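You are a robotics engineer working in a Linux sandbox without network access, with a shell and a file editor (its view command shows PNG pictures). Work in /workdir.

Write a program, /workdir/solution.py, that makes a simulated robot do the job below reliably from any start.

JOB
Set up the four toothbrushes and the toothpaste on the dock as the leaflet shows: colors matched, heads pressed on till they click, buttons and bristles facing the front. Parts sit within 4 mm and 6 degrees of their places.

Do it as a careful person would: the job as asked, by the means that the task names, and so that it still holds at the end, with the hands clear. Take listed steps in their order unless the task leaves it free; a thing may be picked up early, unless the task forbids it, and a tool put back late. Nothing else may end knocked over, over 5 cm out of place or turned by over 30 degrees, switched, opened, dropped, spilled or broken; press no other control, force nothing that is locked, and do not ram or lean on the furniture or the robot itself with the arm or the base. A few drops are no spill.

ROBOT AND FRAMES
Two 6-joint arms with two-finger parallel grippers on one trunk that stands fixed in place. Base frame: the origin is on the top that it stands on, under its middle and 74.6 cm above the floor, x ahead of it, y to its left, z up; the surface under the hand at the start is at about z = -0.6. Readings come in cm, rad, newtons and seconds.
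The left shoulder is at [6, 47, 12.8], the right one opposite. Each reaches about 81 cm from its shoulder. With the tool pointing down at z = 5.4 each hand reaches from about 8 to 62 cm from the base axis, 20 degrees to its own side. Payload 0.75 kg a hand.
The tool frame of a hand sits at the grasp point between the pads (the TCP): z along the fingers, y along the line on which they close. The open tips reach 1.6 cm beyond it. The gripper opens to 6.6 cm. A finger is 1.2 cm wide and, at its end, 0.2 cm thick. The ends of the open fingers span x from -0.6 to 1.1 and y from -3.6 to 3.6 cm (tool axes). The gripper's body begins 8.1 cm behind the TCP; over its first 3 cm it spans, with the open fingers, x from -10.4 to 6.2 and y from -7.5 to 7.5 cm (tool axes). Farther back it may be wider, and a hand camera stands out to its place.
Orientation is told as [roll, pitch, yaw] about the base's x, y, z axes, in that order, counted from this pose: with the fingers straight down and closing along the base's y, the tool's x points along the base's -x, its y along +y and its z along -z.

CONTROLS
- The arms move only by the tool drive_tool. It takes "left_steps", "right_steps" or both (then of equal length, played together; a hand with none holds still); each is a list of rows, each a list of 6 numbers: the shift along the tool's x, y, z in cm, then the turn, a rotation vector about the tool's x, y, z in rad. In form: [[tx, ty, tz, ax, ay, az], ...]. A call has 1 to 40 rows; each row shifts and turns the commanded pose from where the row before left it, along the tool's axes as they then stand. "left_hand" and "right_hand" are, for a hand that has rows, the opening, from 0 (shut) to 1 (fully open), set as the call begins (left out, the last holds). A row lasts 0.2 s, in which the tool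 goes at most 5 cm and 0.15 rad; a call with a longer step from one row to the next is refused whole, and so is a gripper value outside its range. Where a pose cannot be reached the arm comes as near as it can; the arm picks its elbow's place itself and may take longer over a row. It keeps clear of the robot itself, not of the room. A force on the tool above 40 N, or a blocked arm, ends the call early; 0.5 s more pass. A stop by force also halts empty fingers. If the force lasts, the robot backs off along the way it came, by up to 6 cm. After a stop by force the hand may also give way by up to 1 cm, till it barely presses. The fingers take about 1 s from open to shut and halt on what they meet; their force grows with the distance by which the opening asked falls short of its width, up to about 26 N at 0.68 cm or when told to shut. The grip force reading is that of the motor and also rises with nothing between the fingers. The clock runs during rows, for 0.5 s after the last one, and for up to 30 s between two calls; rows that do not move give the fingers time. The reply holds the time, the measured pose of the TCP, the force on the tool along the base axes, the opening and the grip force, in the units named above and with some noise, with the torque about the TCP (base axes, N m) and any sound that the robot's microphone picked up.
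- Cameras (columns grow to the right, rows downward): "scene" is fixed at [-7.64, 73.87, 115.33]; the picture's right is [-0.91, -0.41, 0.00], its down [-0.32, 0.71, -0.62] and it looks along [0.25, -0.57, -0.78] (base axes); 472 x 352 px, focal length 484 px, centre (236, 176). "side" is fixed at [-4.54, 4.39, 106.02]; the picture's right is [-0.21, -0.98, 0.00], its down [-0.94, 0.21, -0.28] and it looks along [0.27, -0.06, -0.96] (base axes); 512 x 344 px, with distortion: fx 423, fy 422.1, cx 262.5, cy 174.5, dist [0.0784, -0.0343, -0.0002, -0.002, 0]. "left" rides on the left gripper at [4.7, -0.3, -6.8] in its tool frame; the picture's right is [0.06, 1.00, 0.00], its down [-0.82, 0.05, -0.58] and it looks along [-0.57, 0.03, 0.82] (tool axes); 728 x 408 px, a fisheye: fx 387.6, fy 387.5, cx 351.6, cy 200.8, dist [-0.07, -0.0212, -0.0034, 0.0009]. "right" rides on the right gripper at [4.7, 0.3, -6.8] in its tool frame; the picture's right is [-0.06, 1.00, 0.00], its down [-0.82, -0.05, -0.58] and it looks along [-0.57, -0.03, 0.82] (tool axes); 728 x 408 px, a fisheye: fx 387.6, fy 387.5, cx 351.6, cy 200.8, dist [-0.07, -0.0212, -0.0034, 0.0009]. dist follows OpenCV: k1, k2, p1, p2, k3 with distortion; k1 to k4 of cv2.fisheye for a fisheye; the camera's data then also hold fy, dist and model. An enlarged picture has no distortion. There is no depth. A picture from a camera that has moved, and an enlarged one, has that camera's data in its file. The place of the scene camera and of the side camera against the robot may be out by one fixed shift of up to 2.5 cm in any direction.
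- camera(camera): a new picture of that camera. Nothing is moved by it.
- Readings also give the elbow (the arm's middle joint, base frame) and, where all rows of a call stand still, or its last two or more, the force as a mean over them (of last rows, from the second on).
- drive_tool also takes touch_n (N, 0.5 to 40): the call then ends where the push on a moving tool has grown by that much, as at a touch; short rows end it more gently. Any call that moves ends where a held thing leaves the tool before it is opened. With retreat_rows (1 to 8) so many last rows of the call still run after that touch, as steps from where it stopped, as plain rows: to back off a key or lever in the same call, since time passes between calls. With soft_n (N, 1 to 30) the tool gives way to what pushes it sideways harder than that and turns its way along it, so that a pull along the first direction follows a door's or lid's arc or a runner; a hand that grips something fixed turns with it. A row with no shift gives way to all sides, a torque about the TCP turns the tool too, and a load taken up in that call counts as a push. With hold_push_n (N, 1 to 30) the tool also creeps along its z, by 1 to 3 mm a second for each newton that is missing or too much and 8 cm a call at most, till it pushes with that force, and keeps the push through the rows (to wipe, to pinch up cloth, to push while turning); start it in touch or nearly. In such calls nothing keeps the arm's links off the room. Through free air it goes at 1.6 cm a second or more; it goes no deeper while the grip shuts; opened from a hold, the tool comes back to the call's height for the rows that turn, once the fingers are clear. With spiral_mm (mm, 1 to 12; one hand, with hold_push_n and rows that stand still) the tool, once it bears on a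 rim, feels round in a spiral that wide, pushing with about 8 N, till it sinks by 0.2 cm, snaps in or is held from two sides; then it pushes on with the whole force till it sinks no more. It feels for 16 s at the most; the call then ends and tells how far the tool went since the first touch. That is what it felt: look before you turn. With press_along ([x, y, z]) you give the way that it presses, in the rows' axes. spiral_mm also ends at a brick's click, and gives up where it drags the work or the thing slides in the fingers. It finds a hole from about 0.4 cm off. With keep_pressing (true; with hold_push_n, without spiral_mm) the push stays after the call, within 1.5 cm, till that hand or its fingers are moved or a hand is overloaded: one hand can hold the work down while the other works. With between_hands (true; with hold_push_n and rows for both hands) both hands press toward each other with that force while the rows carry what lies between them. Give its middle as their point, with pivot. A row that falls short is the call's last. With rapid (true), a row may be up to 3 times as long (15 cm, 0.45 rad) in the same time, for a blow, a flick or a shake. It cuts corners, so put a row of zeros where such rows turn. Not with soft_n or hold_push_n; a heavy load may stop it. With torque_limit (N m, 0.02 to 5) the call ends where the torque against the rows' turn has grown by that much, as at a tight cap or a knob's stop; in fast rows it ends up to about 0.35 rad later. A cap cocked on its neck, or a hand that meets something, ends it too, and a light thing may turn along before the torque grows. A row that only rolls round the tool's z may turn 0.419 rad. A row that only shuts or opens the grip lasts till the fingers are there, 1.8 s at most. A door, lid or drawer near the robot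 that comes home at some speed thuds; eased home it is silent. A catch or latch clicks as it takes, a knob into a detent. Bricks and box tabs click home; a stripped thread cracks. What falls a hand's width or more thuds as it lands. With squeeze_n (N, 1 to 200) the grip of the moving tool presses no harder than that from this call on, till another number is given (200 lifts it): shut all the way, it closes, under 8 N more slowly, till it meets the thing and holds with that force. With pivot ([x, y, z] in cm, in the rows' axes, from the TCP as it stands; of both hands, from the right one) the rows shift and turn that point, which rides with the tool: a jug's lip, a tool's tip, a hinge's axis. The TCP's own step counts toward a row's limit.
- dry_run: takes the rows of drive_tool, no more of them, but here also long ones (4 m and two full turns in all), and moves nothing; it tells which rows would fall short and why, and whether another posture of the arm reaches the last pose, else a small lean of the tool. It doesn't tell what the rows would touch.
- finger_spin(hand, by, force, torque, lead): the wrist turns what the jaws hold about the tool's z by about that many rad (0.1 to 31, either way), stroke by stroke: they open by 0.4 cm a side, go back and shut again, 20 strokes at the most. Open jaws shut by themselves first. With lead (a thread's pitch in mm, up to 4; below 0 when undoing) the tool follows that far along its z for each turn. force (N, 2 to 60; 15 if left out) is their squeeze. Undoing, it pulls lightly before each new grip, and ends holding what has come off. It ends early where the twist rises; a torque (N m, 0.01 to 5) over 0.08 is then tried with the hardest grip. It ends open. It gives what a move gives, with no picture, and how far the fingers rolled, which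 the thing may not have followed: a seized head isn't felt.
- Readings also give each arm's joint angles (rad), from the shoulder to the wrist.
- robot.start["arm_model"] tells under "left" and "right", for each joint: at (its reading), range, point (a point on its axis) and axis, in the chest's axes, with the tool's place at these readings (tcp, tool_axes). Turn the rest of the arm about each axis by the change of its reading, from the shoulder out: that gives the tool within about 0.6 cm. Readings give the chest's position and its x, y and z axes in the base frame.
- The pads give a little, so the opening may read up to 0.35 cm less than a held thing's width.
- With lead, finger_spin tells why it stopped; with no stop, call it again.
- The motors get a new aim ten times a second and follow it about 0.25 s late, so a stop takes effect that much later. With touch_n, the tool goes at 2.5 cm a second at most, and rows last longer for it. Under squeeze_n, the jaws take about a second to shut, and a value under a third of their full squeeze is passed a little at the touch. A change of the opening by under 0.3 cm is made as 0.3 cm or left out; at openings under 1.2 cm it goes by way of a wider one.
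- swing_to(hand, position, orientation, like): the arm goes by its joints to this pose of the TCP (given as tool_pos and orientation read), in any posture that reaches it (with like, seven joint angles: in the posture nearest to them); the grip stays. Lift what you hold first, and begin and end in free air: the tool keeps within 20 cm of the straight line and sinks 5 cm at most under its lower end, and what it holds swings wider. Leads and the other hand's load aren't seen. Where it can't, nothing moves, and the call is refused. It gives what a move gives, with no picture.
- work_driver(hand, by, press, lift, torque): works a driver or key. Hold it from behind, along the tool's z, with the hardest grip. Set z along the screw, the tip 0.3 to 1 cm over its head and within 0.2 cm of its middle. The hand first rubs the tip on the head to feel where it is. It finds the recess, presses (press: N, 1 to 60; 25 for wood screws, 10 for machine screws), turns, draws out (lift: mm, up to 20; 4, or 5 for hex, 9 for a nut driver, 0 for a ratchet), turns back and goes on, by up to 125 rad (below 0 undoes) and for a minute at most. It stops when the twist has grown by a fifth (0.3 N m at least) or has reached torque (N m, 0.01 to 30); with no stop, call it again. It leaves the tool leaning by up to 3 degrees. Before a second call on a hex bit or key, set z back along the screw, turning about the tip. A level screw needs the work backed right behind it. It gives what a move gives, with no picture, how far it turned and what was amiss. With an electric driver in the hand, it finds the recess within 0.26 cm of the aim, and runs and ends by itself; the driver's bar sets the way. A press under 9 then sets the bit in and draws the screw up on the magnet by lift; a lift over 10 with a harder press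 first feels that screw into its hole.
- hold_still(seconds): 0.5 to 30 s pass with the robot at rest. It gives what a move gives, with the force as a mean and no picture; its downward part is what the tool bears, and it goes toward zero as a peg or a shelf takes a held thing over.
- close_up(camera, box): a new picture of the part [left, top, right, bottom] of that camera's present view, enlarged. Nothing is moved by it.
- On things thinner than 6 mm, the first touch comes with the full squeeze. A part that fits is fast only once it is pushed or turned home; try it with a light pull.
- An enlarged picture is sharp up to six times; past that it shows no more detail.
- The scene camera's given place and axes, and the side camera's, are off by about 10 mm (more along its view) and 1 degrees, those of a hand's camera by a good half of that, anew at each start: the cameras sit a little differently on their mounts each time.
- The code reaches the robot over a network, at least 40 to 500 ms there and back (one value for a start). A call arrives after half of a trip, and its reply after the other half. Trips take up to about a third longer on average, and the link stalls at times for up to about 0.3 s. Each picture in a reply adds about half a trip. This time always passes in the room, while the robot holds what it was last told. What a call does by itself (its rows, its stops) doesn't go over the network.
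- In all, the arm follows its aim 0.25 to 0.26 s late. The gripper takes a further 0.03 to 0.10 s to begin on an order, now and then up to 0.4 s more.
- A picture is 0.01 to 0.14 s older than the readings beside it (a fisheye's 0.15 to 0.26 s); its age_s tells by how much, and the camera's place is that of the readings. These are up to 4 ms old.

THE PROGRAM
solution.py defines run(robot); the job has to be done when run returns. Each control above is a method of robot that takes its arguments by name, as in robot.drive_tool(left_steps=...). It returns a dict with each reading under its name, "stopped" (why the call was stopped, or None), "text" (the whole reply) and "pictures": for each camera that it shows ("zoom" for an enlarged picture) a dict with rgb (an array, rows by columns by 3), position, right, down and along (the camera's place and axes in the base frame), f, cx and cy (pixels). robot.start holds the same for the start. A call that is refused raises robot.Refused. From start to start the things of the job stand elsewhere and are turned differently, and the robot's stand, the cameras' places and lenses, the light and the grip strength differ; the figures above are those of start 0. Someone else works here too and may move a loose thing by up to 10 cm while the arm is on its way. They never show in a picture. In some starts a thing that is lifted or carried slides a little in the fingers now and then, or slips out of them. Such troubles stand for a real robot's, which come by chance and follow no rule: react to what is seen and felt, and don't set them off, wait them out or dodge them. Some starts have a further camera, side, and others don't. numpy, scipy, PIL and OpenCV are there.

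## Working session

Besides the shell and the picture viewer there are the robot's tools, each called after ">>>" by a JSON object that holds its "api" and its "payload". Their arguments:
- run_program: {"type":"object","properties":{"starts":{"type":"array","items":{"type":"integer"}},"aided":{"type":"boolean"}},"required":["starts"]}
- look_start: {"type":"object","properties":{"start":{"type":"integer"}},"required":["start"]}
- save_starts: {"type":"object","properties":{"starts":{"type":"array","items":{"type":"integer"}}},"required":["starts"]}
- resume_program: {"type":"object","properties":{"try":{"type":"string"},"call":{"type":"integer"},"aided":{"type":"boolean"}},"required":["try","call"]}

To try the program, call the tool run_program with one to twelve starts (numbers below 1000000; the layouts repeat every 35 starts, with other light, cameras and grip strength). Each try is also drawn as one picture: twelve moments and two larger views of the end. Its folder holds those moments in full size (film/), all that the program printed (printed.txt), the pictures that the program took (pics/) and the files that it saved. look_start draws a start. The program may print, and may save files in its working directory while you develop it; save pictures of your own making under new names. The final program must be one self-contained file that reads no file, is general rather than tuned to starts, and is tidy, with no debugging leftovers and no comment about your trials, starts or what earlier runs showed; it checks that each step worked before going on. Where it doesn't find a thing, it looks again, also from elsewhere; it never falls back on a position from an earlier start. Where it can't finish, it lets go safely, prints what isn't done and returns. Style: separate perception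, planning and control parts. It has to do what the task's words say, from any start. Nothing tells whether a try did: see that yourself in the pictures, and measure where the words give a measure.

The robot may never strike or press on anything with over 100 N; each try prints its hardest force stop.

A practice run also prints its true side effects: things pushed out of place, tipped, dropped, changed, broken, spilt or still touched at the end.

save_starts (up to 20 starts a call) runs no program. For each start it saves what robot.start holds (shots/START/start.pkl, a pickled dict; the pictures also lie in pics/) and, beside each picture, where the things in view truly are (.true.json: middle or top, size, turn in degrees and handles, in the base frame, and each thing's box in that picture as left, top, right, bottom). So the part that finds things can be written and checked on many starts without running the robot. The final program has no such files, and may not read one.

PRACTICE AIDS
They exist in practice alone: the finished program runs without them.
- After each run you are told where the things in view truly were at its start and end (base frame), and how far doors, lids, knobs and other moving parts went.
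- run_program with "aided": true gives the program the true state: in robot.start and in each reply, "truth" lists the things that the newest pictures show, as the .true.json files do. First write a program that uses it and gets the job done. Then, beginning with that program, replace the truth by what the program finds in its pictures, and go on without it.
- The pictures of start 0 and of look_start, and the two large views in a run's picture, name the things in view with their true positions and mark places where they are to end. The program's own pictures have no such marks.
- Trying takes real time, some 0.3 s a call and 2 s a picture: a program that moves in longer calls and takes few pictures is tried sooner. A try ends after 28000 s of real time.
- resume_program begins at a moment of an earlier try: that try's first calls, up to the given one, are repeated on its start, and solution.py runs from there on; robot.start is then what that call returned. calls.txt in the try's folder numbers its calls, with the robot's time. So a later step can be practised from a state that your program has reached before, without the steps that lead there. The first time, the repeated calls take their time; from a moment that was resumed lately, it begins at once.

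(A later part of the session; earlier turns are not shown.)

```bash
cd /workdir && cat src/39_calibration.py src/50_paths.py src/55_grasps.py
```

```text
class Calibration:
    """Finds the errors of both arms, and the dock's place, from the hand cameras' sightings of the dock
    and of their own fingertips."""

    NOISE = np.diag(np.repeat([0.04, 0.0013], 3) ** 2)

    def __init__(self, nominal):
        self.nominal = nominal
        self.sightings = {side: [] for side in SIDES}
        self.fingertips = {}
        self.sizes = np.r_[Kinematics.ERROR_SIZES, Kinematics.ERROR_SIZES, 1e3, 1e3, 1e2]
        self.state = np.zeros(len(self.sizes))
        self.root = np.diag(self.sizes)

    def kinematics(self, side, state=None):
        errors = (self.state if state is None else state)[:36].reshape(2, 18)[SIDES.index(side)]
        return Kinematics(self.nominal[side].base[:3, 3], self.nominal[side].mount, errors)

    def dock_pose(self):
        return upright(*self.state[36:])

    def expected(self, side, q, state):
        """The dock's pose in the camera's frame."""
        return inverse(self.kinematics(side, state).camera(q)) @ upright(*state[36:])

    def doubt(self, side, q):
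        """Covariance of the dock's pose as the camera would see it from joint angles q (... x 6)."""
        back = inverse(self.expected(side, q, self.state))
        root = np.stack([to_twist(back @ self.expected(side, q, self.state + 0.01 * column)) / 0.01
                         for column in self.root.T], -1)
        return root @ np.swapaxes(root, -1, -2)

    def misfits(self, state):
        parts = [state / self.sizes]
        for side, sightings in self.sightings.items():
            if sightings:
                q, seen, weight = (np.array(column) for column in zip(*sightings))
                parts.append((weight @ to_twist(inverse(seen) @ self.expected(side, q, state))[..., None]).ravel())
        for side, seen in self.fingertips.items():
            parts.append(to_twist(self.kinematics(side, state).mount @ seen) / np.repeat([0.02, 0.012], 3))
        return np.concatenate(parts)

    def solve(self):
        """Fit the state to the sightings; return the worst misfit."""
        for loss in ('linear', 'soft_l1'):
            result = least_squares(self.misfits, self.state, loss=loss, f_scale=3, x_scale='jac', max_nfev=6)
            self.state = result.x
        self.root = np.linalg.cholesky(np.linalg.inv(result.jac.T @ result.jac))
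        return np.abs(result.fun).max()

    def add_dock(self, side, q, view, fit):
        """Take in a sighting; if the arm's sightings then contradict each other, drop them all."""
        if not any(self.sightings.values()):
            self.state = np.r_[np.zeros(36), fit.pose[:2, 3], yaw_of(fit.pose)]
        weight = np.linalg.inv(np.linalg.cholesky(0.15 * fit.cov + self.NOISE))
        self.sightings[side].append((q, view.back @ fit.pose, weight))
        if self.solve() > 15:
            LOG('CONTRADICTION')
            self.sightings[side].clear()
            self.solve()

    def add_fingertips(self, side, views):
        """Take in where the open fingers are in the views of a hand's camera."""
        views = [copy(view) for view in views]
        for view in views:
            view.place(self.kinematics(side).mount)
            view.free = np.ones_like(view.free)
        fit = fit_shape(views, FINGERTIPS, np.eye(4), spread(np.eye(4), np.eye(4), 0.15, 0.01), tries=12)
        LOG('fingers', fit.score, to_twist(fit.pose))
        if fit.good(0.5):
            self.fingertips[side] = views[0].back @ fit.pose
            self.solve()
# ======================================================================================
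# Planning
# ======================================================================================

class Space:
    """The room that one arm has among the solids, its hand and load being covered by the given balls."""

    FAR = 3.0
    JOINT_REACH = np.array([45, 45, 35, 25, 25, 22])

    def __init__(self, kinematics, solids, balls, floor):
        self.kinematics, self.balls, self.floor = kinematics, balls, floor
        self.solids = [(shape, inverse(pose)) for shape, pose in solids]

    def clearances(self, q):
        """Middles of the balls that cover the arm, and the free distance round each, for joint angles (n x 6)."""
        elbow, wrist, tool = self.kinematics.links(q)
        shoulder, elbow, wrist = self.kinematics.base[:3, 3], elbow[:, None, :3, 3], wrist[:, None, :3, 3]
        shares = np.array([[0], [0.18], [0.36], [0.54], [0.72]])
        links = np.hstack([elbow + shares[:-1] * (shoulder - elbow), elbow + shares[1:] * (wrist - elbow)])
        hand = apply(tool, self.balls[:, :3])
        middles, radii = np.hstack([hand, links]), np.r_[self.balls[:, 3], np.full(links.shape[1], 3.5)]
        free = np.hstack([hand[..., 2] - self.floor, links[..., 2]])
        for shape, back in self.solids:
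            free = np.minimum(free, shape.distance(middles @ back[:3, :3].T + back[:3, 3], self.FAR + 4))
        squares = (hand * hand).sum(2)[:, :, None] + (links * links).sum(2)[:, None] - 2 * hand @ links.swapaxes(1, 2)
        free[:, :hand.shape[1]] = np.minimum(free[:, :hand.shape[1]], np.sqrt(np.abs(squares.min(2))) - 3.5
                                             + 9 * (self.balls[:, 2] < -13))
        return middles, np.minimum(free - radii, self.FAR)

    def room(self, q):
        """The least free distance for each row of joint angles; -1 where they are out of range."""
        result = np.full(len(q), -1.0)
        usable = in_range(q)
        if usable.any():
            result[usable] = self.clearances(q[usable])[1].min(1)
        return result

    def length(self, first, last):
        return norm((last - first) * self.JOINT_REACH)

    def waypoints(self, q, count):
        """Random postures near q that are lifted or drawn back from it."""
        tool = self.kinematics.tool(q)
        size = RANDOM.uniform(2, 22, (count, 1))
        away = np.array([0, 0, 1]) - RANDOM.uniform(0, 0.9, (count, 1)) * tool[:3, 2] + RANDOM.normal(0, 0.2, (count, 3))
        tucked = q + size / 22 * (np.r_[q[0], -0.5, 1.2, q[3:]] - q + RANDOM.normal(0, 0.2, (count, 6)))
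        return np.vstack([self.kinematics.angles(shift(size * unit(away)) @ tool), tucked])

    def path(self, start, goal):
        """Joint angles, from start to goal, between which the arm can go straight and keep clear."""
        end_middles, end_free = self.clearances(np.array([start, goal]))

        def clear(q, margin):
            middles, free = self.clearances(q)
            needed = end_free[:, None] - 0.1 + 0.06 * margin * (norm(middles - end_middles[:, None]) - 0.5)
            return (free >= np.minimum(needed.min(0), margin)).all(1)

        for count, margin in ((8, 2.8), (20, 2.4), (40, 1.6), (50, 0.9)):
            nodes = np.vstack([self.waypoints(q, count) for q in (start, goal, (start + goal) / 2)])
            nodes = nodes[in_range(nodes)]
            nodes = np.vstack([start, goal, nodes[clear(nodes, margin)]])
            lengths = self.length(nodes[:, None], nodes) + 6
            checked = np.zeros(lengths.shape, bool)
            for _ in range(8 * count):
                before = dijkstra(lengths, indices=1, return_predecessors=True)[1]
                if before[0] < 0:
                    break
                route = [0]
                while route[-1] != 1:
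                    route.append(before[route[-1]])
                for a, b in zip(route, route[1:]):
                    if not checked[a, b] and not clear(np.linspace(nodes[a], nodes[b], int(lengths[a, b])), margin).all():
                        lengths[a, b] = lengths[b, a] = np.inf
                        break
                    checked[a, b] = True
                else:
                    return nodes[route]
        raise Setback('no clear path')


def in_range(q):
    return ((q > JOINT_LOW) & (q < JOINT_HIGH)).all(-1)


def vantages(space, targets, distances, elevations):
    """Random postures with room round the arm, from which its camera looks roughly at one of the targets."""
    found, count = np.zeros((0, 6)), 1500
    for stretch in (1, 1, 1.2, 1.5):
        camera = (shift(RANDOM.choice(targets, count)) @ turn(2, RANDOM.uniform(-np.pi, np.pi, count))
                  @ turn(0, np.pi / 2 + RANDOM.uniform(*elevations, count) * DEG) @ turn(2, RANDOM.normal(0, 0.45, count))
                  @ shift(on_axis(-stretch * RANDOM.uniform(*distances, count)))
                  @ turn(0, RANDOM.normal(-0.12, 0.15, count)) @ turn(1, RANDOM.normal(0, 0.2, count)))
        q = space.kinematics.angles(camera @ inverse(space.kinematics.mount))
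        found = np.vstack([found, q[space.room(q) > 2]])
        if len(found) > 150 / stretch ** 4:
            break
    return found


def sharpness(points, eye):
    """How well a camera makes out things at these points, from 0 to 1."""
    return np.minimum(1, 40 / norm(points - eye)) ** 3


def cheapest(costs):
    """The index of the least cost."""
    if not np.isfinite(costs).any():
        raise Setback('no posture serves')
    return np.unravel_index(np.argmin(costs), costs.shape)
BACK_OFF = np.array([2.6, 0, -6.5])


class Handling:
    """How a kind of part is handled.

    A hold is (height on the part, pitch of the fingers toward its foot in degrees, cost).  The fingers come with
    `opening` and meet the part at about `width`.  `rise` is how far the part slides onto its seat, `aside` how far
    toward the front it is started, and `lift` how far over the seat it stays till it is pressed."""

    def __init__(self, holds, opening, width, rise, squeeze=200, aside=0.0, lift=0.0):
        heights, pitches, self.costs = np.array(holds, float).T
        self.grasps = shift(on_axis(heights)) @ turn(1, (90 + pitches) * DEG) @ shift(-PINCH)
        self.opening, self.width, self.squeeze = opening, width, squeeze
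        self.rise, self.aside, self.lift = rise, aside, lift


HANDLING = {
    HANDLE: Handling([(6, 25, 0.8), (6, 40, 0.3), (6.2, 52, 0), (10.7, 65, 0.4), (10.7, 78, 0.4)], 5.2, 2.8, 2.78),
    RING: Handling([(1.05, 30, 0.6), (1.1, 45, 0.2), (1.12, 60, 0), (1.1, 75, 0), (1, 90, 0)], 4.2, 2.5, 2.83),
    HEAD: Handling([(height, pitch, 0.3) for height in (2.6, 3.4, 4.2) for pitch in (15, 30)]
                   + [(3.4, 45, 0.1), (3.4, 60, 0), (3.4, 75, 0)], 2.6, 0.9, 2.13, lift=1.2),
    COVER: Handling([(4.5, 25, 0.3), (5, 40, 0.1), (5.5, 55, 0), (6.5, 70, 0.1)], 4.8, 2.5, 7.6, squeeze=8, aside=0.15),
    PASTE: Handling([(6, 25, 0.8), (6, 40, 0.3), (7, 52, 0), (10.5, 65, 0.3), (11, 78, 0.3)], 5.8, 3.5, 2.78)}


def efforts(space, tools, rise, least=0.5):
    """How awkward it is to reach the tool poses, to back off from them and to rise from them; inf if impossible."""
    poses = np.stack([tools @ shift(BACK_OFF), tools @ shift(BACK_OFF / 2), tools, up(rise) @ tools], -3)
    q = space.kinematics.angles(poses)
    usable = in_range(q).all(-1) & (np.abs(np.diff(q, axis=-2)).max((-1, -2)) < 0.9)
    result = np.full(usable.shape, np.inf)
    if usable.any():
        q = q[usable].reshape(-1, 6)
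        middles, free = space.clearances(q)
        leeway = ((free + 0.1) / np.minimum(0.1 + 0.1 * norm(middles - middles[:, :1]), 1)).min(1)
        slack = np.minimum(q - JOINT_LOW, JOINT_HIGH - q).min(1)
        cost = np.where((leeway > least) & (slack > 0.08 * least), 0.5 / np.maximum(leeway, least) ** 2 + 0.05 / slack, np.inf)
        result[usable] = cost.reshape(-1, 4).max(1)
    return result


class Route:
    """The cheapest ways to bring a part to its goal: directly, or by standing it down to take it anew.

    `stations` are the poses where it may stand, the goal first; at each it may have any of the TURNS."""

    STOPOVER = 3.0

    def __init__(self, shape, spaces, stations):
        self.handling, self.spaces = HANDLING[shape], spaces
        self.poses = stations[:, None] @ TURNS
        tools = self.poses[:, :, None] @ self.handling.grasps
        effort = np.stack([efforts(space, tools, self.handling.rise + 1.5) for space in spaces.values()], -1)
        count = len(TURNS)
        # By station, turn of the part, turn of the grasp on the part, hold and arm.
        effort = effort[:, (np.arange(count)[:, None] + np.arange(count)) % count] + self.handling.costs[:, None] / 2
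        left_to_turn = np.abs(wrap(np.arange(count) * 2 * np.pi / count)) * (shape in FRONTS)
        self.from_station = np.full(self.poses.shape[:2], np.inf)
        self.from_station[0] = 1.5 * (left_to_turn > 0) + 0.8 * left_to_turn
        for _ in range(3):
            self.from_hand = (effort + self.from_station[..., None, None, None]).min((0, 1))
            self.from_station[1:] = self.STOPOVER + (effort[1:] + self.from_hand).min((2, 3, 4))

    def pick(self, pose, ground):
        """The cost, the arm and the tool pose of the best grasp of the part, which rests at the given height."""
        lies = tilt_of(pose) > 1
        roll = wrap(np.arctan2(pose[2, 1], pose[2, 0]) * len(TURNS)) / len(TURNS) * lies
        # The closing fingers line up a part that lies a little askew between them.
        skews = np.array([0, -10, 10, -20, 20] if lies else [0]) * DEG
        tools = pose @ turn(2, roll) @ TURNS[:, None] @ self.handling.grasps
        pinches = shift(apply(tools, PINCH[None])[..., 0, :])
        tools = pinches @ turn(2, skews[:, None, None]) @ inverse(pinches) @ tools
        tips = apply(tools, finger_hulls(0)[0])[..., 2].min(-1)
        tools[..., 2, 3] += np.maximum(ground + 0.1 - tips, 0)
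        level = np.abs(tools[..., 2, 1]) < (0.06 if lies else 0.3)
        cost = np.full(level.shape + (len(self.spaces),), np.inf)
        cost[level] = np.stack([efforts(space, tools[level], 3.5) for space in self.spaces.values()], -1)
        cost += self.from_hand + self.handling.costs[:, None] / 2 + 25 * skews[:, None, None, None] ** 2
        best = cheapest(cost + RANDOM.uniform(0, 0.05, cost.shape))
        return cost[best], list(self.spaces)[best[3]], tools[best[:3]]

    def place(self, side, in_hand):
        """Whether the best place for the part that an arm holds is its goal, and the part's pose there."""
        effort = efforts(self.spaces[side], self.poses @ inverse(in_hand), self.handling.rise + 1.5, 0.3)
        best = cheapest(np.minimum(self.from_station, 99) + effort)
        return best[0] == 0, self.poses[best]


def plan_twist(spaces, handling, pose, angle):
    """The arm and tool pose with which to turn a standing part by an angle, and how much of it this grasp can do."""
    tools = pose @ TURNS[:, None] @ handling.grasps
    effort = np.stack([efforts(space, tools, -handling.lift) for space in spaces.values()], -1) + handling.costs[:, None]
    step = 2 * np.pi / len(TURNS)
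    strokes = np.minimum(np.arange(1, abs(angle) // step + 2) * step, abs(angle))
    worst = np.maximum.accumulate([np.roll(effort, -index * int(np.sign(angle)), 0) for index in range(len(strokes) + 1)])
    rest = abs(angle) - strokes
    best = cheapest(worst[1:] + (1.5 * (rest > 0) + 2 * rest)[:, None, None, None] + RANDOM.uniform(0, 0.05, effort.shape))
    return list(spaces)[best[3]], tools[best[1:3]], np.sign(angle) * strokes[best[0]]


def centred(in_hand):
    """A part's pose in the hand once the closing fingers have brought its axis into their middle plane."""
    in_hand = shift(-PINCH) @ in_hand
    axis = in_hand[:3, 2]
    in_hand = from_twist(np.r_[0, 0, 0, np.cross(axis, unit(axis * [1, 0, 1]))]) @ in_hand
    in_hand[1, 3] = 0
    return shift(PINCH) @ in_hand


def free_spots(scene, count):
    """Poses on the table, in front of the robot and apart from each other, that have the most room round them."""
    places = np.pad(grid((13, -30), (42, 31), 2), ((0, 0), (0, 1)))
    room = np.min([shape.distance(apply(inverse(pose), places + [0, 0, 0.5]), 9) for shape, pose in scene.solids()], 0)
    worth = np.where(room > 3.5, room - 0.15 * np.abs(places[:, 1]), -np.inf)
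    spots = []
    while len(spots) < count and np.isfinite(worth).any():
        place = places[np.argmax(worth)]
        spots.append(shift(place))
        worth[norm(places - place) < 9] = -np.inf
    return spots
```

```bash
cd /workdir && cat src/70_control.py src/80_job.py
```

```text
# ======================================================================================
# Control
# ======================================================================================

class Arm:
    """One arm with its gripper and camera.  `aim` is the commanded posture, `q` the one that is read."""

    # The soft joints stop short of their aim: by SAG for each N m of weight, and by friction against their way.
    SAG = np.array([0, 2.7, 2.3, 10, 10, 0]) * 1e-3
    LOAD_FRICTION = np.array([0, 1.1, 0.8, 0, 0, 0]) * 1e-3
    FRICTION = np.array([2, 5.2, 3, 2.5, 2.5, 2.4]) * 1e-3

    def __init__(self, robot, side):
        self.robot, self.side = robot, side
        self.lens = robot.start['pictures'][side]
        shoulder = np.add(robot.start['arm_model'][side]['point'][1], robot.start['chest position'])
        self.nominal = Kinematics(shoulder + BASE_HEIGHT[:3, 3], inverse(self.read_tool(robot.start)) @ read_camera(self.lens))
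        self.true = self.nominal
        self.note(robot.start)
        self.aim, self.way, self.trim = None, np.zeros(6), np.zeros(6)
        self.white = np.ones(3)
        self.load = self.in_hand = None

    def read_tool(self, reply):
        pose = shift(reply[f'{self.side}_tool_pos'])
        pose[:3, :3] = Rotation.from_euler('xyz', reply[f'{self.side}_orientation']).as_matrix()
        return BASE_HEIGHT @ pose @ DOWN

    def note(self, reply):
        self.reply = reply
        self.q = self.nominal.angles(self.read_tool(reply))
        self.width = reply[f'{self.side}_width']

    @property
    def tool(self):
        return self.true.tool(self.q)

    def lead(self, q, way):
        """How far the aim has to lie ahead of the joint angles q, for joints that go the given ways."""
        elbow, wrist, tool = self.nominal.links(q[..., None, :] + np.vstack([np.eye(6), np.zeros(6)]) * 1e-4)
        energy = 0.088 * (elbow[..., 2, 3] - tool[..., 2, 0]) + 0.083 * wrist[..., 2, 3] + 0.034 * tool[..., 2, 3]
        torque = (energy[..., :6] - energy[..., 6:]) / 1e-4
        return self.SAG * torque + way * (self.LOAD_FRICTION * np.abs(torque) + self.FRICTION)

    def take_aim(self):
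        """Command the present posture outright: the aim is not known at the start or after a stop."""
        self.aim = self.q + self.lead(self.q, 0)
        pose = inverse(BASE_HEIGHT) @ self.nominal.tool(self.aim) @ DOWN
        self.note(self.robot.swing_to(
            hand=self.side, position=pose[:3, 3].tolist(), like=np.insert(self.aim * MIRROR[self.side], 2, 0).tolist(),
            orientation=Rotation.from_matrix(pose[:3, :3]).as_euler('xyz').tolist()))

    def send(self, aims, **options):
        """Play the aims, one in each row."""
        for first in range(0, len(aims), 40):
            poses = self.nominal.tool(np.vstack([self.aim, aims[first:first + 40]]))
            rows = to_twist(inverse(poses[:-1]) @ poses[1:]).round(6)
            self.note(self.robot.drive_tool(**{f'{self.side}_steps': rows.tolist()}, **options))
            self.aim = aims[first:first + 40][-1]
            if self.reply['stopped']:
                reason = self.reply['stopped']
                self.take_aim()
                raise Setback(f'the {self.side} arm was stopped: {reason}')

    def follow(self, path, pace=1.0):
        """Go through the joint angles of a path, easing in and out."""
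        path = np.vstack([np.linspace(a, b, 12, endpoint=False) for a, b in zip(path, path[1:])] + [path[-1]])
        poses = self.nominal.tool(path)
        steps = to_twist(inverse(poses[:-1]) @ poses[1:])
        effort = np.max([norm(steps[:, :3]) / 3.6, norm(steps[:, 3:]) / 0.115, np.abs(np.diff(path, axis=0)).max(1) / 0.2], 0)
        progress = np.r_[0, np.cumsum(effort + 1e-9)] / pace
        count = int(progress[-1] + 3)
        speeds = np.minimum(np.minimum(np.arange(1, count + 1) / 2, (count - 0.5 - np.arange(count)) / 3), 1)
        marks = np.cumsum(speeds) / speeds.sum()
        q = np.array([np.interp(marks * progress[-1], progress, joint) for joint in path.T]).T
        ways, turning_point = [], self.q
        for row in q:
            moved = np.abs(row - turning_point) > 0.001
            self.way = np.where(moved, np.sign(row - turning_point), self.way)
            turning_point = np.where(moved, row, turning_point)
            ways.append(self.way)
        self.send(self.shorten(q + self.lead(q, np.array(ways)) + self.trim))
        self.trim = np.clip(self.trim + 0.6 * np.clip(path[-1] - self.q, -0.008, 0.008), -0.025, 0.025)

    def shorten(self, aims):
        """Split the steps between aims that are too long for a row."""
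        aims = np.vstack([self.aim, aims])
        poses = self.nominal.tool(aims)
        steps = to_twist(inverse(poses[:-1]) @ poses[1:])
        counts = 1 + np.maximum(norm(steps[:, :3]) / 4.8, norm(steps[:, 3:]) / 0.145).astype(int)
        return np.vstack([np.linspace(a, b, count + 1)[1:] for a, b, count in zip(aims, aims[1:], counts)])

    def line(self, *tools):
        """Joint angles along straight lines from the present pose through the given ones."""
        poses = np.vstack([between(a, b, np.linspace(0.2, 1, 5)) for a, b in zip((self.tool,) + tools, tools)])
        path = np.vstack([self.q, self.true.angles(poses)])
        if not np.abs(np.diff(path, axis=0)).max() < 0.7:
            raise Setback(f'the {self.side} arm cannot go straight there')
        return path

    def slide(self, *tools, pace=0.5):
        self.follow(self.line(*tools), pace)

    def settle(self, tool, point=PINCH, pace=0.3, within=0.1):
        """Go straight to a tool pose, and again till a point that rides with the tool is where it should be."""
        for _ in range(3):
            self.slide(tool, pace=pace)
            if norm(apply(tool - self.tool, point[None])[0]) < within:
                break

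    def bear_down(self, tool, force):
        """Aim so that the hand, held in this pose, presses straight down with the force (N)."""
        q = self.true.angles(tool)
        heights = self.true.tool(q + np.vstack([np.eye(6), np.zeros(6)]) * 1e-4)[:, 2, 3]
        torque = force * (heights[6] - heights[:6]) * 100
        self.way = np.sign(self.true.angles(up(-0.1) @ tool) - q) * (force > 0)
        self.send(np.linspace(self.aim, q + self.lead(q, self.way) + self.trim + self.SAG * torque, 4)[1:])

    def grip(self, opening, **options):
        self.send(self.aim[None], **{f'{self.side}_hand': float(np.clip(opening / FULL_OPENING, 0, 1))}, **options)

    def balls(self):
        """Balls that cover the hand as it is, with its load."""
        balls = hand_balls(self.width)
        if self.load:
            heights = np.arange(0.35, self.load.shape.height, 1.0)
            balls = np.vstack([balls, np.c_[apply(self.in_hand, on_axis(heights)), self.load.shape.radius(heights)]])
        return balls

    def sees(self, q, points):
        """Which points the camera has in its picture, past the fingers and the load, from each of the postures."""
        window = View({'rgb': np.zeros((114, 142, 3)), 'f': 100, 'cx': 71, 'cy': 57}, self.true.mount, self.white)
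        for corners in finger_hulls(self.width) + ([apply(self.in_hand, self.load.shape.corners)] if self.load else []):
            window.paint(window.free, corners, 0)
        return window.shows(apply(inverse(self.true.tool(q)), points))

    def look(self, points=None, breadth=0.54):
        """A view through the hand's camera: enlarged round the points, or else a share of its whole breadth."""
        height, width = self.lens['rgb'].shape[:2]
        pixels = np.c_[self.lens['cx'] + np.array([-0.5, 0.5]) * breadth * width, [0, height]]
        if points is not None:
            local = apply(inverse(self.true.camera(self.q)), points)
            angle = np.minimum(np.arctan2(norm(local[:, :2]), local[:, 2]), 1.2)
            bent = angle * np.polyval([*self.lens['dist'][::-1], 1], angle ** 2)
            pixels = unit(local[:, :2]) * bent[:, None] * self.lens['f'] + [self.lens['cx'], self.lens['cy']]
        low = np.clip(pixels.min(0) - 8, 0, [width - 80, height - 80])
        high = np.clip(pixels.max(0) + 8, low + 80, [width, height])
        picture = self.robot.close_up(camera=self.side, box=[int(edge) for edge in (*low, *high)])['pictures']['zoom']
        self.q = self.nominal.angles(read_camera(picture) @ inverse(self.nominal.mount))
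        view = View(picture, self.true.camera(self.q), self.white)
        for corners in finger_hulls(self.width):
            view.paint(view.free, apply(self.tool, corners), 0, 0.008 * view.f)
        return view


BASE_HEIGHT = up(0.6)


def read_camera(picture):
    pose = shift(picture['position'])
    pose[:3, :3] = Rotation.from_matrix(np.array([picture['right'], picture['down'], picture['along']]).T).as_matrix()
    return BASE_HEIGHT @ pose
# ======================================================================================
# The robot at its table: moving about and looking
# ======================================================================================

ABOVE_ALL = 19.0
UPWARD = np.array([0, 0, 1.0])


def around(points, margin):
    """The points, each moved by the margin in all six directions."""
    return (points[:, None] + margin * np.vstack([np.eye(3), -np.eye(3)])).reshape(-1, 3)


class Cell:
    """Moves the arms safely and keeps the scene up to date."""

    REST = np.array([0, -0.7, 1.7, 0, 1.7, 0])

    def __init__(self, robot):
        self.arms = {side: Arm(robot, side) for side in SIDES}
        self.scene = Scene({side: arm.nominal.base[:3, 3] for side, arm in self.arms.items()})

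    def space(self, arm, balls=None, without=()):
        """An arm's room; while a thing is missing, the hand has to stay above all."""
        other = SIDES[1 - SIDES.index(arm.side)]
        solids = self.scene.solids(without) + [(PARKED_ARM, self.scene.bases[other])]
        if self.scene.leaflet.pose is None:
            solids.append((Shape('unseen').box([52, -70, 0], [99, 70, 30]), np.eye(4)))
        return Space(arm.true, solids, arm.balls() if balls is None else balls, ABOVE_ALL * bool(self.scene.missing()))

    def travel(self, arm, q):
        if not in_range(q):
            raise Setback(f'the {arm.side} arm cannot reach there')
        if np.abs(q - arm.q).max() > 0.01:
            for other in self.arms.values():
                if other is not arm:
                    self.park(other)
            arm.follow(self.space(arm).path(arm.q, q), 0.8 if arm.load else 1)

    def park(self, arm):
        if np.abs(arm.q - self.REST).max() > 0.1:
            arm.follow(self.space(arm).path(arm.q, self.REST))

    def open_wide(self, arm):
        """Take empty fingers out of their camera's way."""
        if not arm.load and arm.width < 6 and self.space(arm, hand_balls(FULL_OPENING)).room(arm.q[None])[0] > 1:
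            arm.grip(FULL_OPENING)

    def wake(self):
        """Lift both hands over everything and draw them back."""
        for arm in self.arms.values():
            arm.take_aim()
            arm.grip(FULL_OPENING)
            inward = (arm.true.base - arm.tool)[:3, 3] * [1, 1, 0]
            rise = max(30 - arm.tool[2, 3], 1)
            arm.slide(shift(unit(inward) * max(norm(inward) - 30, 0) + [0, 0, rise]) @ arm.tool, pace=1)

    def calibrate(self):
        """Sight the dock from many sides with each hand, to learn where the hands and cameras truly are.

        Returns the views that were taken."""
        calibration = Calibration({side: arm.nominal for side, arm in self.arms.items()})
        dock, taken, hint = self.scene.dock, [], np.array([31.0, 4, 0])
        plate = DOCK.probes[:, :2].reshape(-1, 3)
        for side, arm in self.arms.items():
            sightings, whites = calibration.sightings[side], []
            for attempt in range(40):
                if dock.pose is None:
                    targets = hint + RANDOM.normal(0, min(1.5 * attempt, 9), (1, 3)) * [1, 1, 0]
                    q = vantages(self.space(arm), targets, (36, 42), (40, 88))
                    cost = arm.true.camera(q)[:, 2, 2] - 3 * arm.sees(q, around(targets, 12)).mean(1)
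                else:
                    q = vantages(self.space(arm), dock.middle[None], (26, 40), (40, 88))
                    cost = (0.5 * norm(q - arm.q) - 25 * arm.sees(q, apply(dock.pose, plate)).mean(1)
                            - np.linalg.slogdet(calibration.doubt(side, q) + calibration.NOISE)[1])
                self.travel(arm, q[cheapest(cost + RANDOM.normal(0, 0.3 * (attempt - len(sightings)), len(q)))])
                view = arm.look(breadth=0.74)
                taken.append((view, arm, arm.q))
                fits = [find_large([view], dock, slack=(1.1, 0.06))] if len(sightings) < 3 else []
                if dock.pose is not None:
                    doubt = calibration.doubt(side, arm.q) + 9 * calibration.NOISE
                    fits.append(fit_shape([view], DOCK, dock.pose, doubt, tries=80))
                fit = max(fits, key=lambda fit: fit.score)
                LOG('cal', side, len(q), fit.score, fit.shown)
                if fit.good(0.5):
                    hint = fit.pose[:3, 3]
                if fit.score > 0.65 and fit.shown > (0.9 if len(sightings) < 3 else 0.6):
                    calibration.add_dock(side, arm.q, view, fit)
                    whites.extend(view.pixels_at(apply(fit.pose, plate)))
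                    if len(sightings) == 9:
                        calibration.add_fingertips(side, [view for view, _, _ in taken[-9:]])
                    dock.pose = calibration.dock_pose() if any(calibration.sightings.values()) else None
                    for each in self.arms.values():
                        each.true = calibration.kinematics(each.side)
                if len(sightings) == 9:
                    arm.white[:] = np.median(whites, 0)
                    break
            else:
                raise Setback('the dock was not found')
        for view, arm, q in taken:
            view.place(arm.true.camera(q))
        LOG('state', calibration.state, 'cost', (calibration.misfits(calibration.state) ** 2).sum() / 2)
        return [view for view, _, _ in taken]

    def search(self, views=()):
        """Look from ever new places, first where the missing things are likeliest, till all are found."""
        scene, views = self.scene, list(views)
        points = np.pad(grid(*WORK_AREA, 4), ((0, 0), (0, 1)), constant_values=2)
        seen = np.zeros(len(points))
        for _ in range(45):
            for thing in (scene.dock, scene.leaflet, scene.tray):
                if thing.pose is None and views:
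                    fit = find_large(views[-12:], thing, scene.screens())
                    LOG('large', thing.name, fit.score, fit.shown)
                    thing.pose = fit.pose if fit.score > 0.5 and fit.shown > 0.5 else None
            if not scene.missing():
                return
            worth = 0.2 ** seen * sum(np.exp(-norm(points - [30, 0, 0]) / 30) if thing.last_place is None else
                                      np.exp(-norm((points - thing.last_place)[:, :2]) / 9) for thing in scene.missing())
            arm = self.overlook(points, worth)
            views.append(arm.look())
            seen += (arm.sees(arm.q[None], points)[0] * sharpness(points, views[-1].eye)
                     * np.where(hidden(views[-1].eye, points, scene.screens()), 0.5, 1))
            SHOW('search', views[-1], (TRAY, scene.tray.pose), (LEAFLET, scene.leaflet.pose))
            if all(thing in scene.parts for thing in scene.missing()):
                self.spot(arm, views[-1])
        if scene.missing():
            raise Setback('not found: ' + ', '.join(thing.name for thing in scene.missing()))

    def overlook(self, points, worth):
        """Bring a camera to where it sees the points that are worth most; return its arm."""
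        options = []
        for arm in self.arms.values():
            targets = RANDOM.choice(points, 200, p=worth / worth.sum())
            q = vantages(self.space(arm), targets, (28, 42), (45, 75))
            gain = (arm.sees(q, points) * sharpness(points, arm.true.camera(q)[:, None, :3, 3])) @ worth
            options += zip(gain * (1 - 0.1 * norm(q - arm.q)), [arm] * len(q), q)
        _, arm, q = options[cheapest(np.array([-option[0] for option in options]))[0]]
        self.travel(arm, q)
        self.open_wide(arm)
        return arm

    def spot(self, arm, view):
        """Look closely wherever a view may show a missing part, and note the parts that are there."""
        scene = self.scene
        for shape in (PASTE, HANDLE, RING, HEAD, COVER):
            kind = [part for part in scene.parts if part.shape is shape and not part.held and not part.done]
            for pose, cov in guesses(view, scene, shape):
                if all(part.pose is not None for part in kind) or overlaps(shape, pose, scene.solids([scene.tray])):
                    continue
                rough = fit_shape([view], shape, pose, cov, scene.screens(), tries=16)
                if rough.score < 0.4 or rough.shown < 0.7:
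                    continue
                close = arm.look(around(apply(rough.pose, shape.corners), 0.5))
                fit = fit_shape([close], shape, rough.pose, cov / 2, scene.screens())
                colour = colour_of(close, shape, fit.pose) if fit.good(0.7) else None
                LOG('  guess', shape.name, tilt_of(pose) > 1, rough.score, fit.score, fit.shown, colour, fit.pose[:3, 3])
                SHOW('guess %s %.2f' % (shape.name, fit.score), close, (shape, fit.pose))
                alike = [part for part in kind if part.colour == colour]
                if alike:
                    part = min(alike, key=lambda part: part.pose is not None)
                    part.pose, part.front_known = fit.pose, False

    def sight(self, thing, points, arms=None, near=None, side=UPWARD, cone=45 * DEG):
        """Bring a camera to where it sees points of a thing well, if it can from within a cone round one side
        and close to the posture `near`; return its arm."""
        middle, screens, options = points.mean(0), self.scene.screens([thing]), []
        for arm in arms or self.arms.values():
            first = arm.q if near is None else near
            q = np.vstack([first, vantages(self.space(arm), middle[None], (16, 28), (15, 85))])
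            eyes = arm.true.camera(q)[:, :3, 3]
            cost = ((0.4 if near is None else 2) * norm(q - first) + 8 * (1 - arm.sees(q, points).mean(1))
                    + 0.15 * np.maximum(norm(eyes - middle) - 22, 0)
                    + 5 * np.maximum(np.arccos(unit(eyes - middle) @ unit(side)) - cone, 0))
            options += [(cost[index] + 8 * hidden(eyes[index], points, screens).mean(), arm, q[index])
                        for index in np.argsort(cost)[:30]]
        _, arm, q = min(options, key=lambda option: option[0])
        self.travel(arm, q)
        return arm

    def refit(self, view, thing, slack=0.3):
        """Update a thing's pose from a view, if it shows there; it is lost if it plainly does not."""
        screens = self.scene.screens([thing]) + [(arm.load.shape, arm.tool @ arm.in_hand)
                                                 for arm in self.arms.values() if arm.load]
        fit = fit_again(view, thing, screens, slack)
        LOG('  refit', thing.name, fit.score, fit.shown, (fit.pose - thing.pose)[:3, 3], 'tilt %.1f' % (tilt_of(fit.pose) / DEG), DEV.compare(thing, fit.pose))
        SHOW('refit', view, (thing.shape, fit.pose))
        if fit.good(0.25):
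            thing.pose = fit.pose
        elif fit.score < 0.3 and fit.shown > 0.7 and not thing.done:
            thing.lose(thing.middle)
        return fit.good(0.25)

    def examine(self, thing):
        """Make sure that a thing, and all that is near it, still is where it was."""
        side, cone = UPWARD, (45 if tilt_of(thing.pose) < 1 else 25) * DEG
        for _ in range(3):
            arm = self.sight(thing, thing.corners, side=side, cone=cone)
            self.open_wide(arm)
            nearby = [other for other in self.scene.parts + [self.scene.tray]
                      if other is not thing and other.pose is not None and not other.done
                      and other.shape.distance(apply(inverse(other.pose), thing.middle[None]), 20)[0] < 10]
            if nearby:
                view = arm.look(around(np.vstack([other.corners for other in nearby]), 1))
                for other in nearby:
                    self.refit(view, other)
            if self.refit(arm.look(around(thing.corners, 1)), thing, 0.5):
                return
            if thing.pose is None:
                break
            side, cone = np.r_[unit(RANDOM.normal(size=2)), 1], 20 * DEG
        else:
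            thing.lose(thing.middle)
        raise Setback(f'the {thing.name} is not where it was')

    def find_front(self, part):
        """Turn a handle's or head's pose to where its button or bristles are, as far as they can be seen."""
        shape, stands = part.shape, tilt_of(part.pose) < 1
        evidence, last_eye = np.zeros(len(TURNS)), np.zeros(3)
        for attempt in range(4 if stands else 1):
            side, cone = UPWARD, 70 * DEG
            if stands and (attempt or part.front_known):
                side, cone = (0.45, 32 * DEG) if shape is HANDLE else (1.8, 42 * DEG)
                side = side * UPWARD - part.pose[:3, 1]
            arm = self.sight(part, around(apply(part.pose, FRONTS[shape][0]), 0.8), side=side, cone=cone)
            view = arm.look(part.corners)
            if norm(view.eye - last_eye) < 1 or not self.refit(view, part, 0.15):
                return
            last_eye = view.eye
            evidence += front_evidence(view, shape, part.colour, part.pose)
            best = np.argmax(evidence + 0.01 * sum(np.roll(evidence, index) for index in range(-8, 9)))
            found = evidence[best] > 0.25
            LOG('  front', attempt, best, evidence[best], evidence[0])
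            if not part.front_known or (found and 1 < best < len(TURNS) - 1):
                part.pose, evidence, part.front_known = part.pose @ TURNS[best], np.roll(evidence, -best), False
            angle = fine_turn(view, shape, part.pose, self.scene.screens([part])) if found else None
            if angle is not None:
                part.pose, part.front_known = part.pose @ turn(2, angle), True
                LOG('  fine', angle / DEG, DEV.compare(part, part.pose))
                return
```

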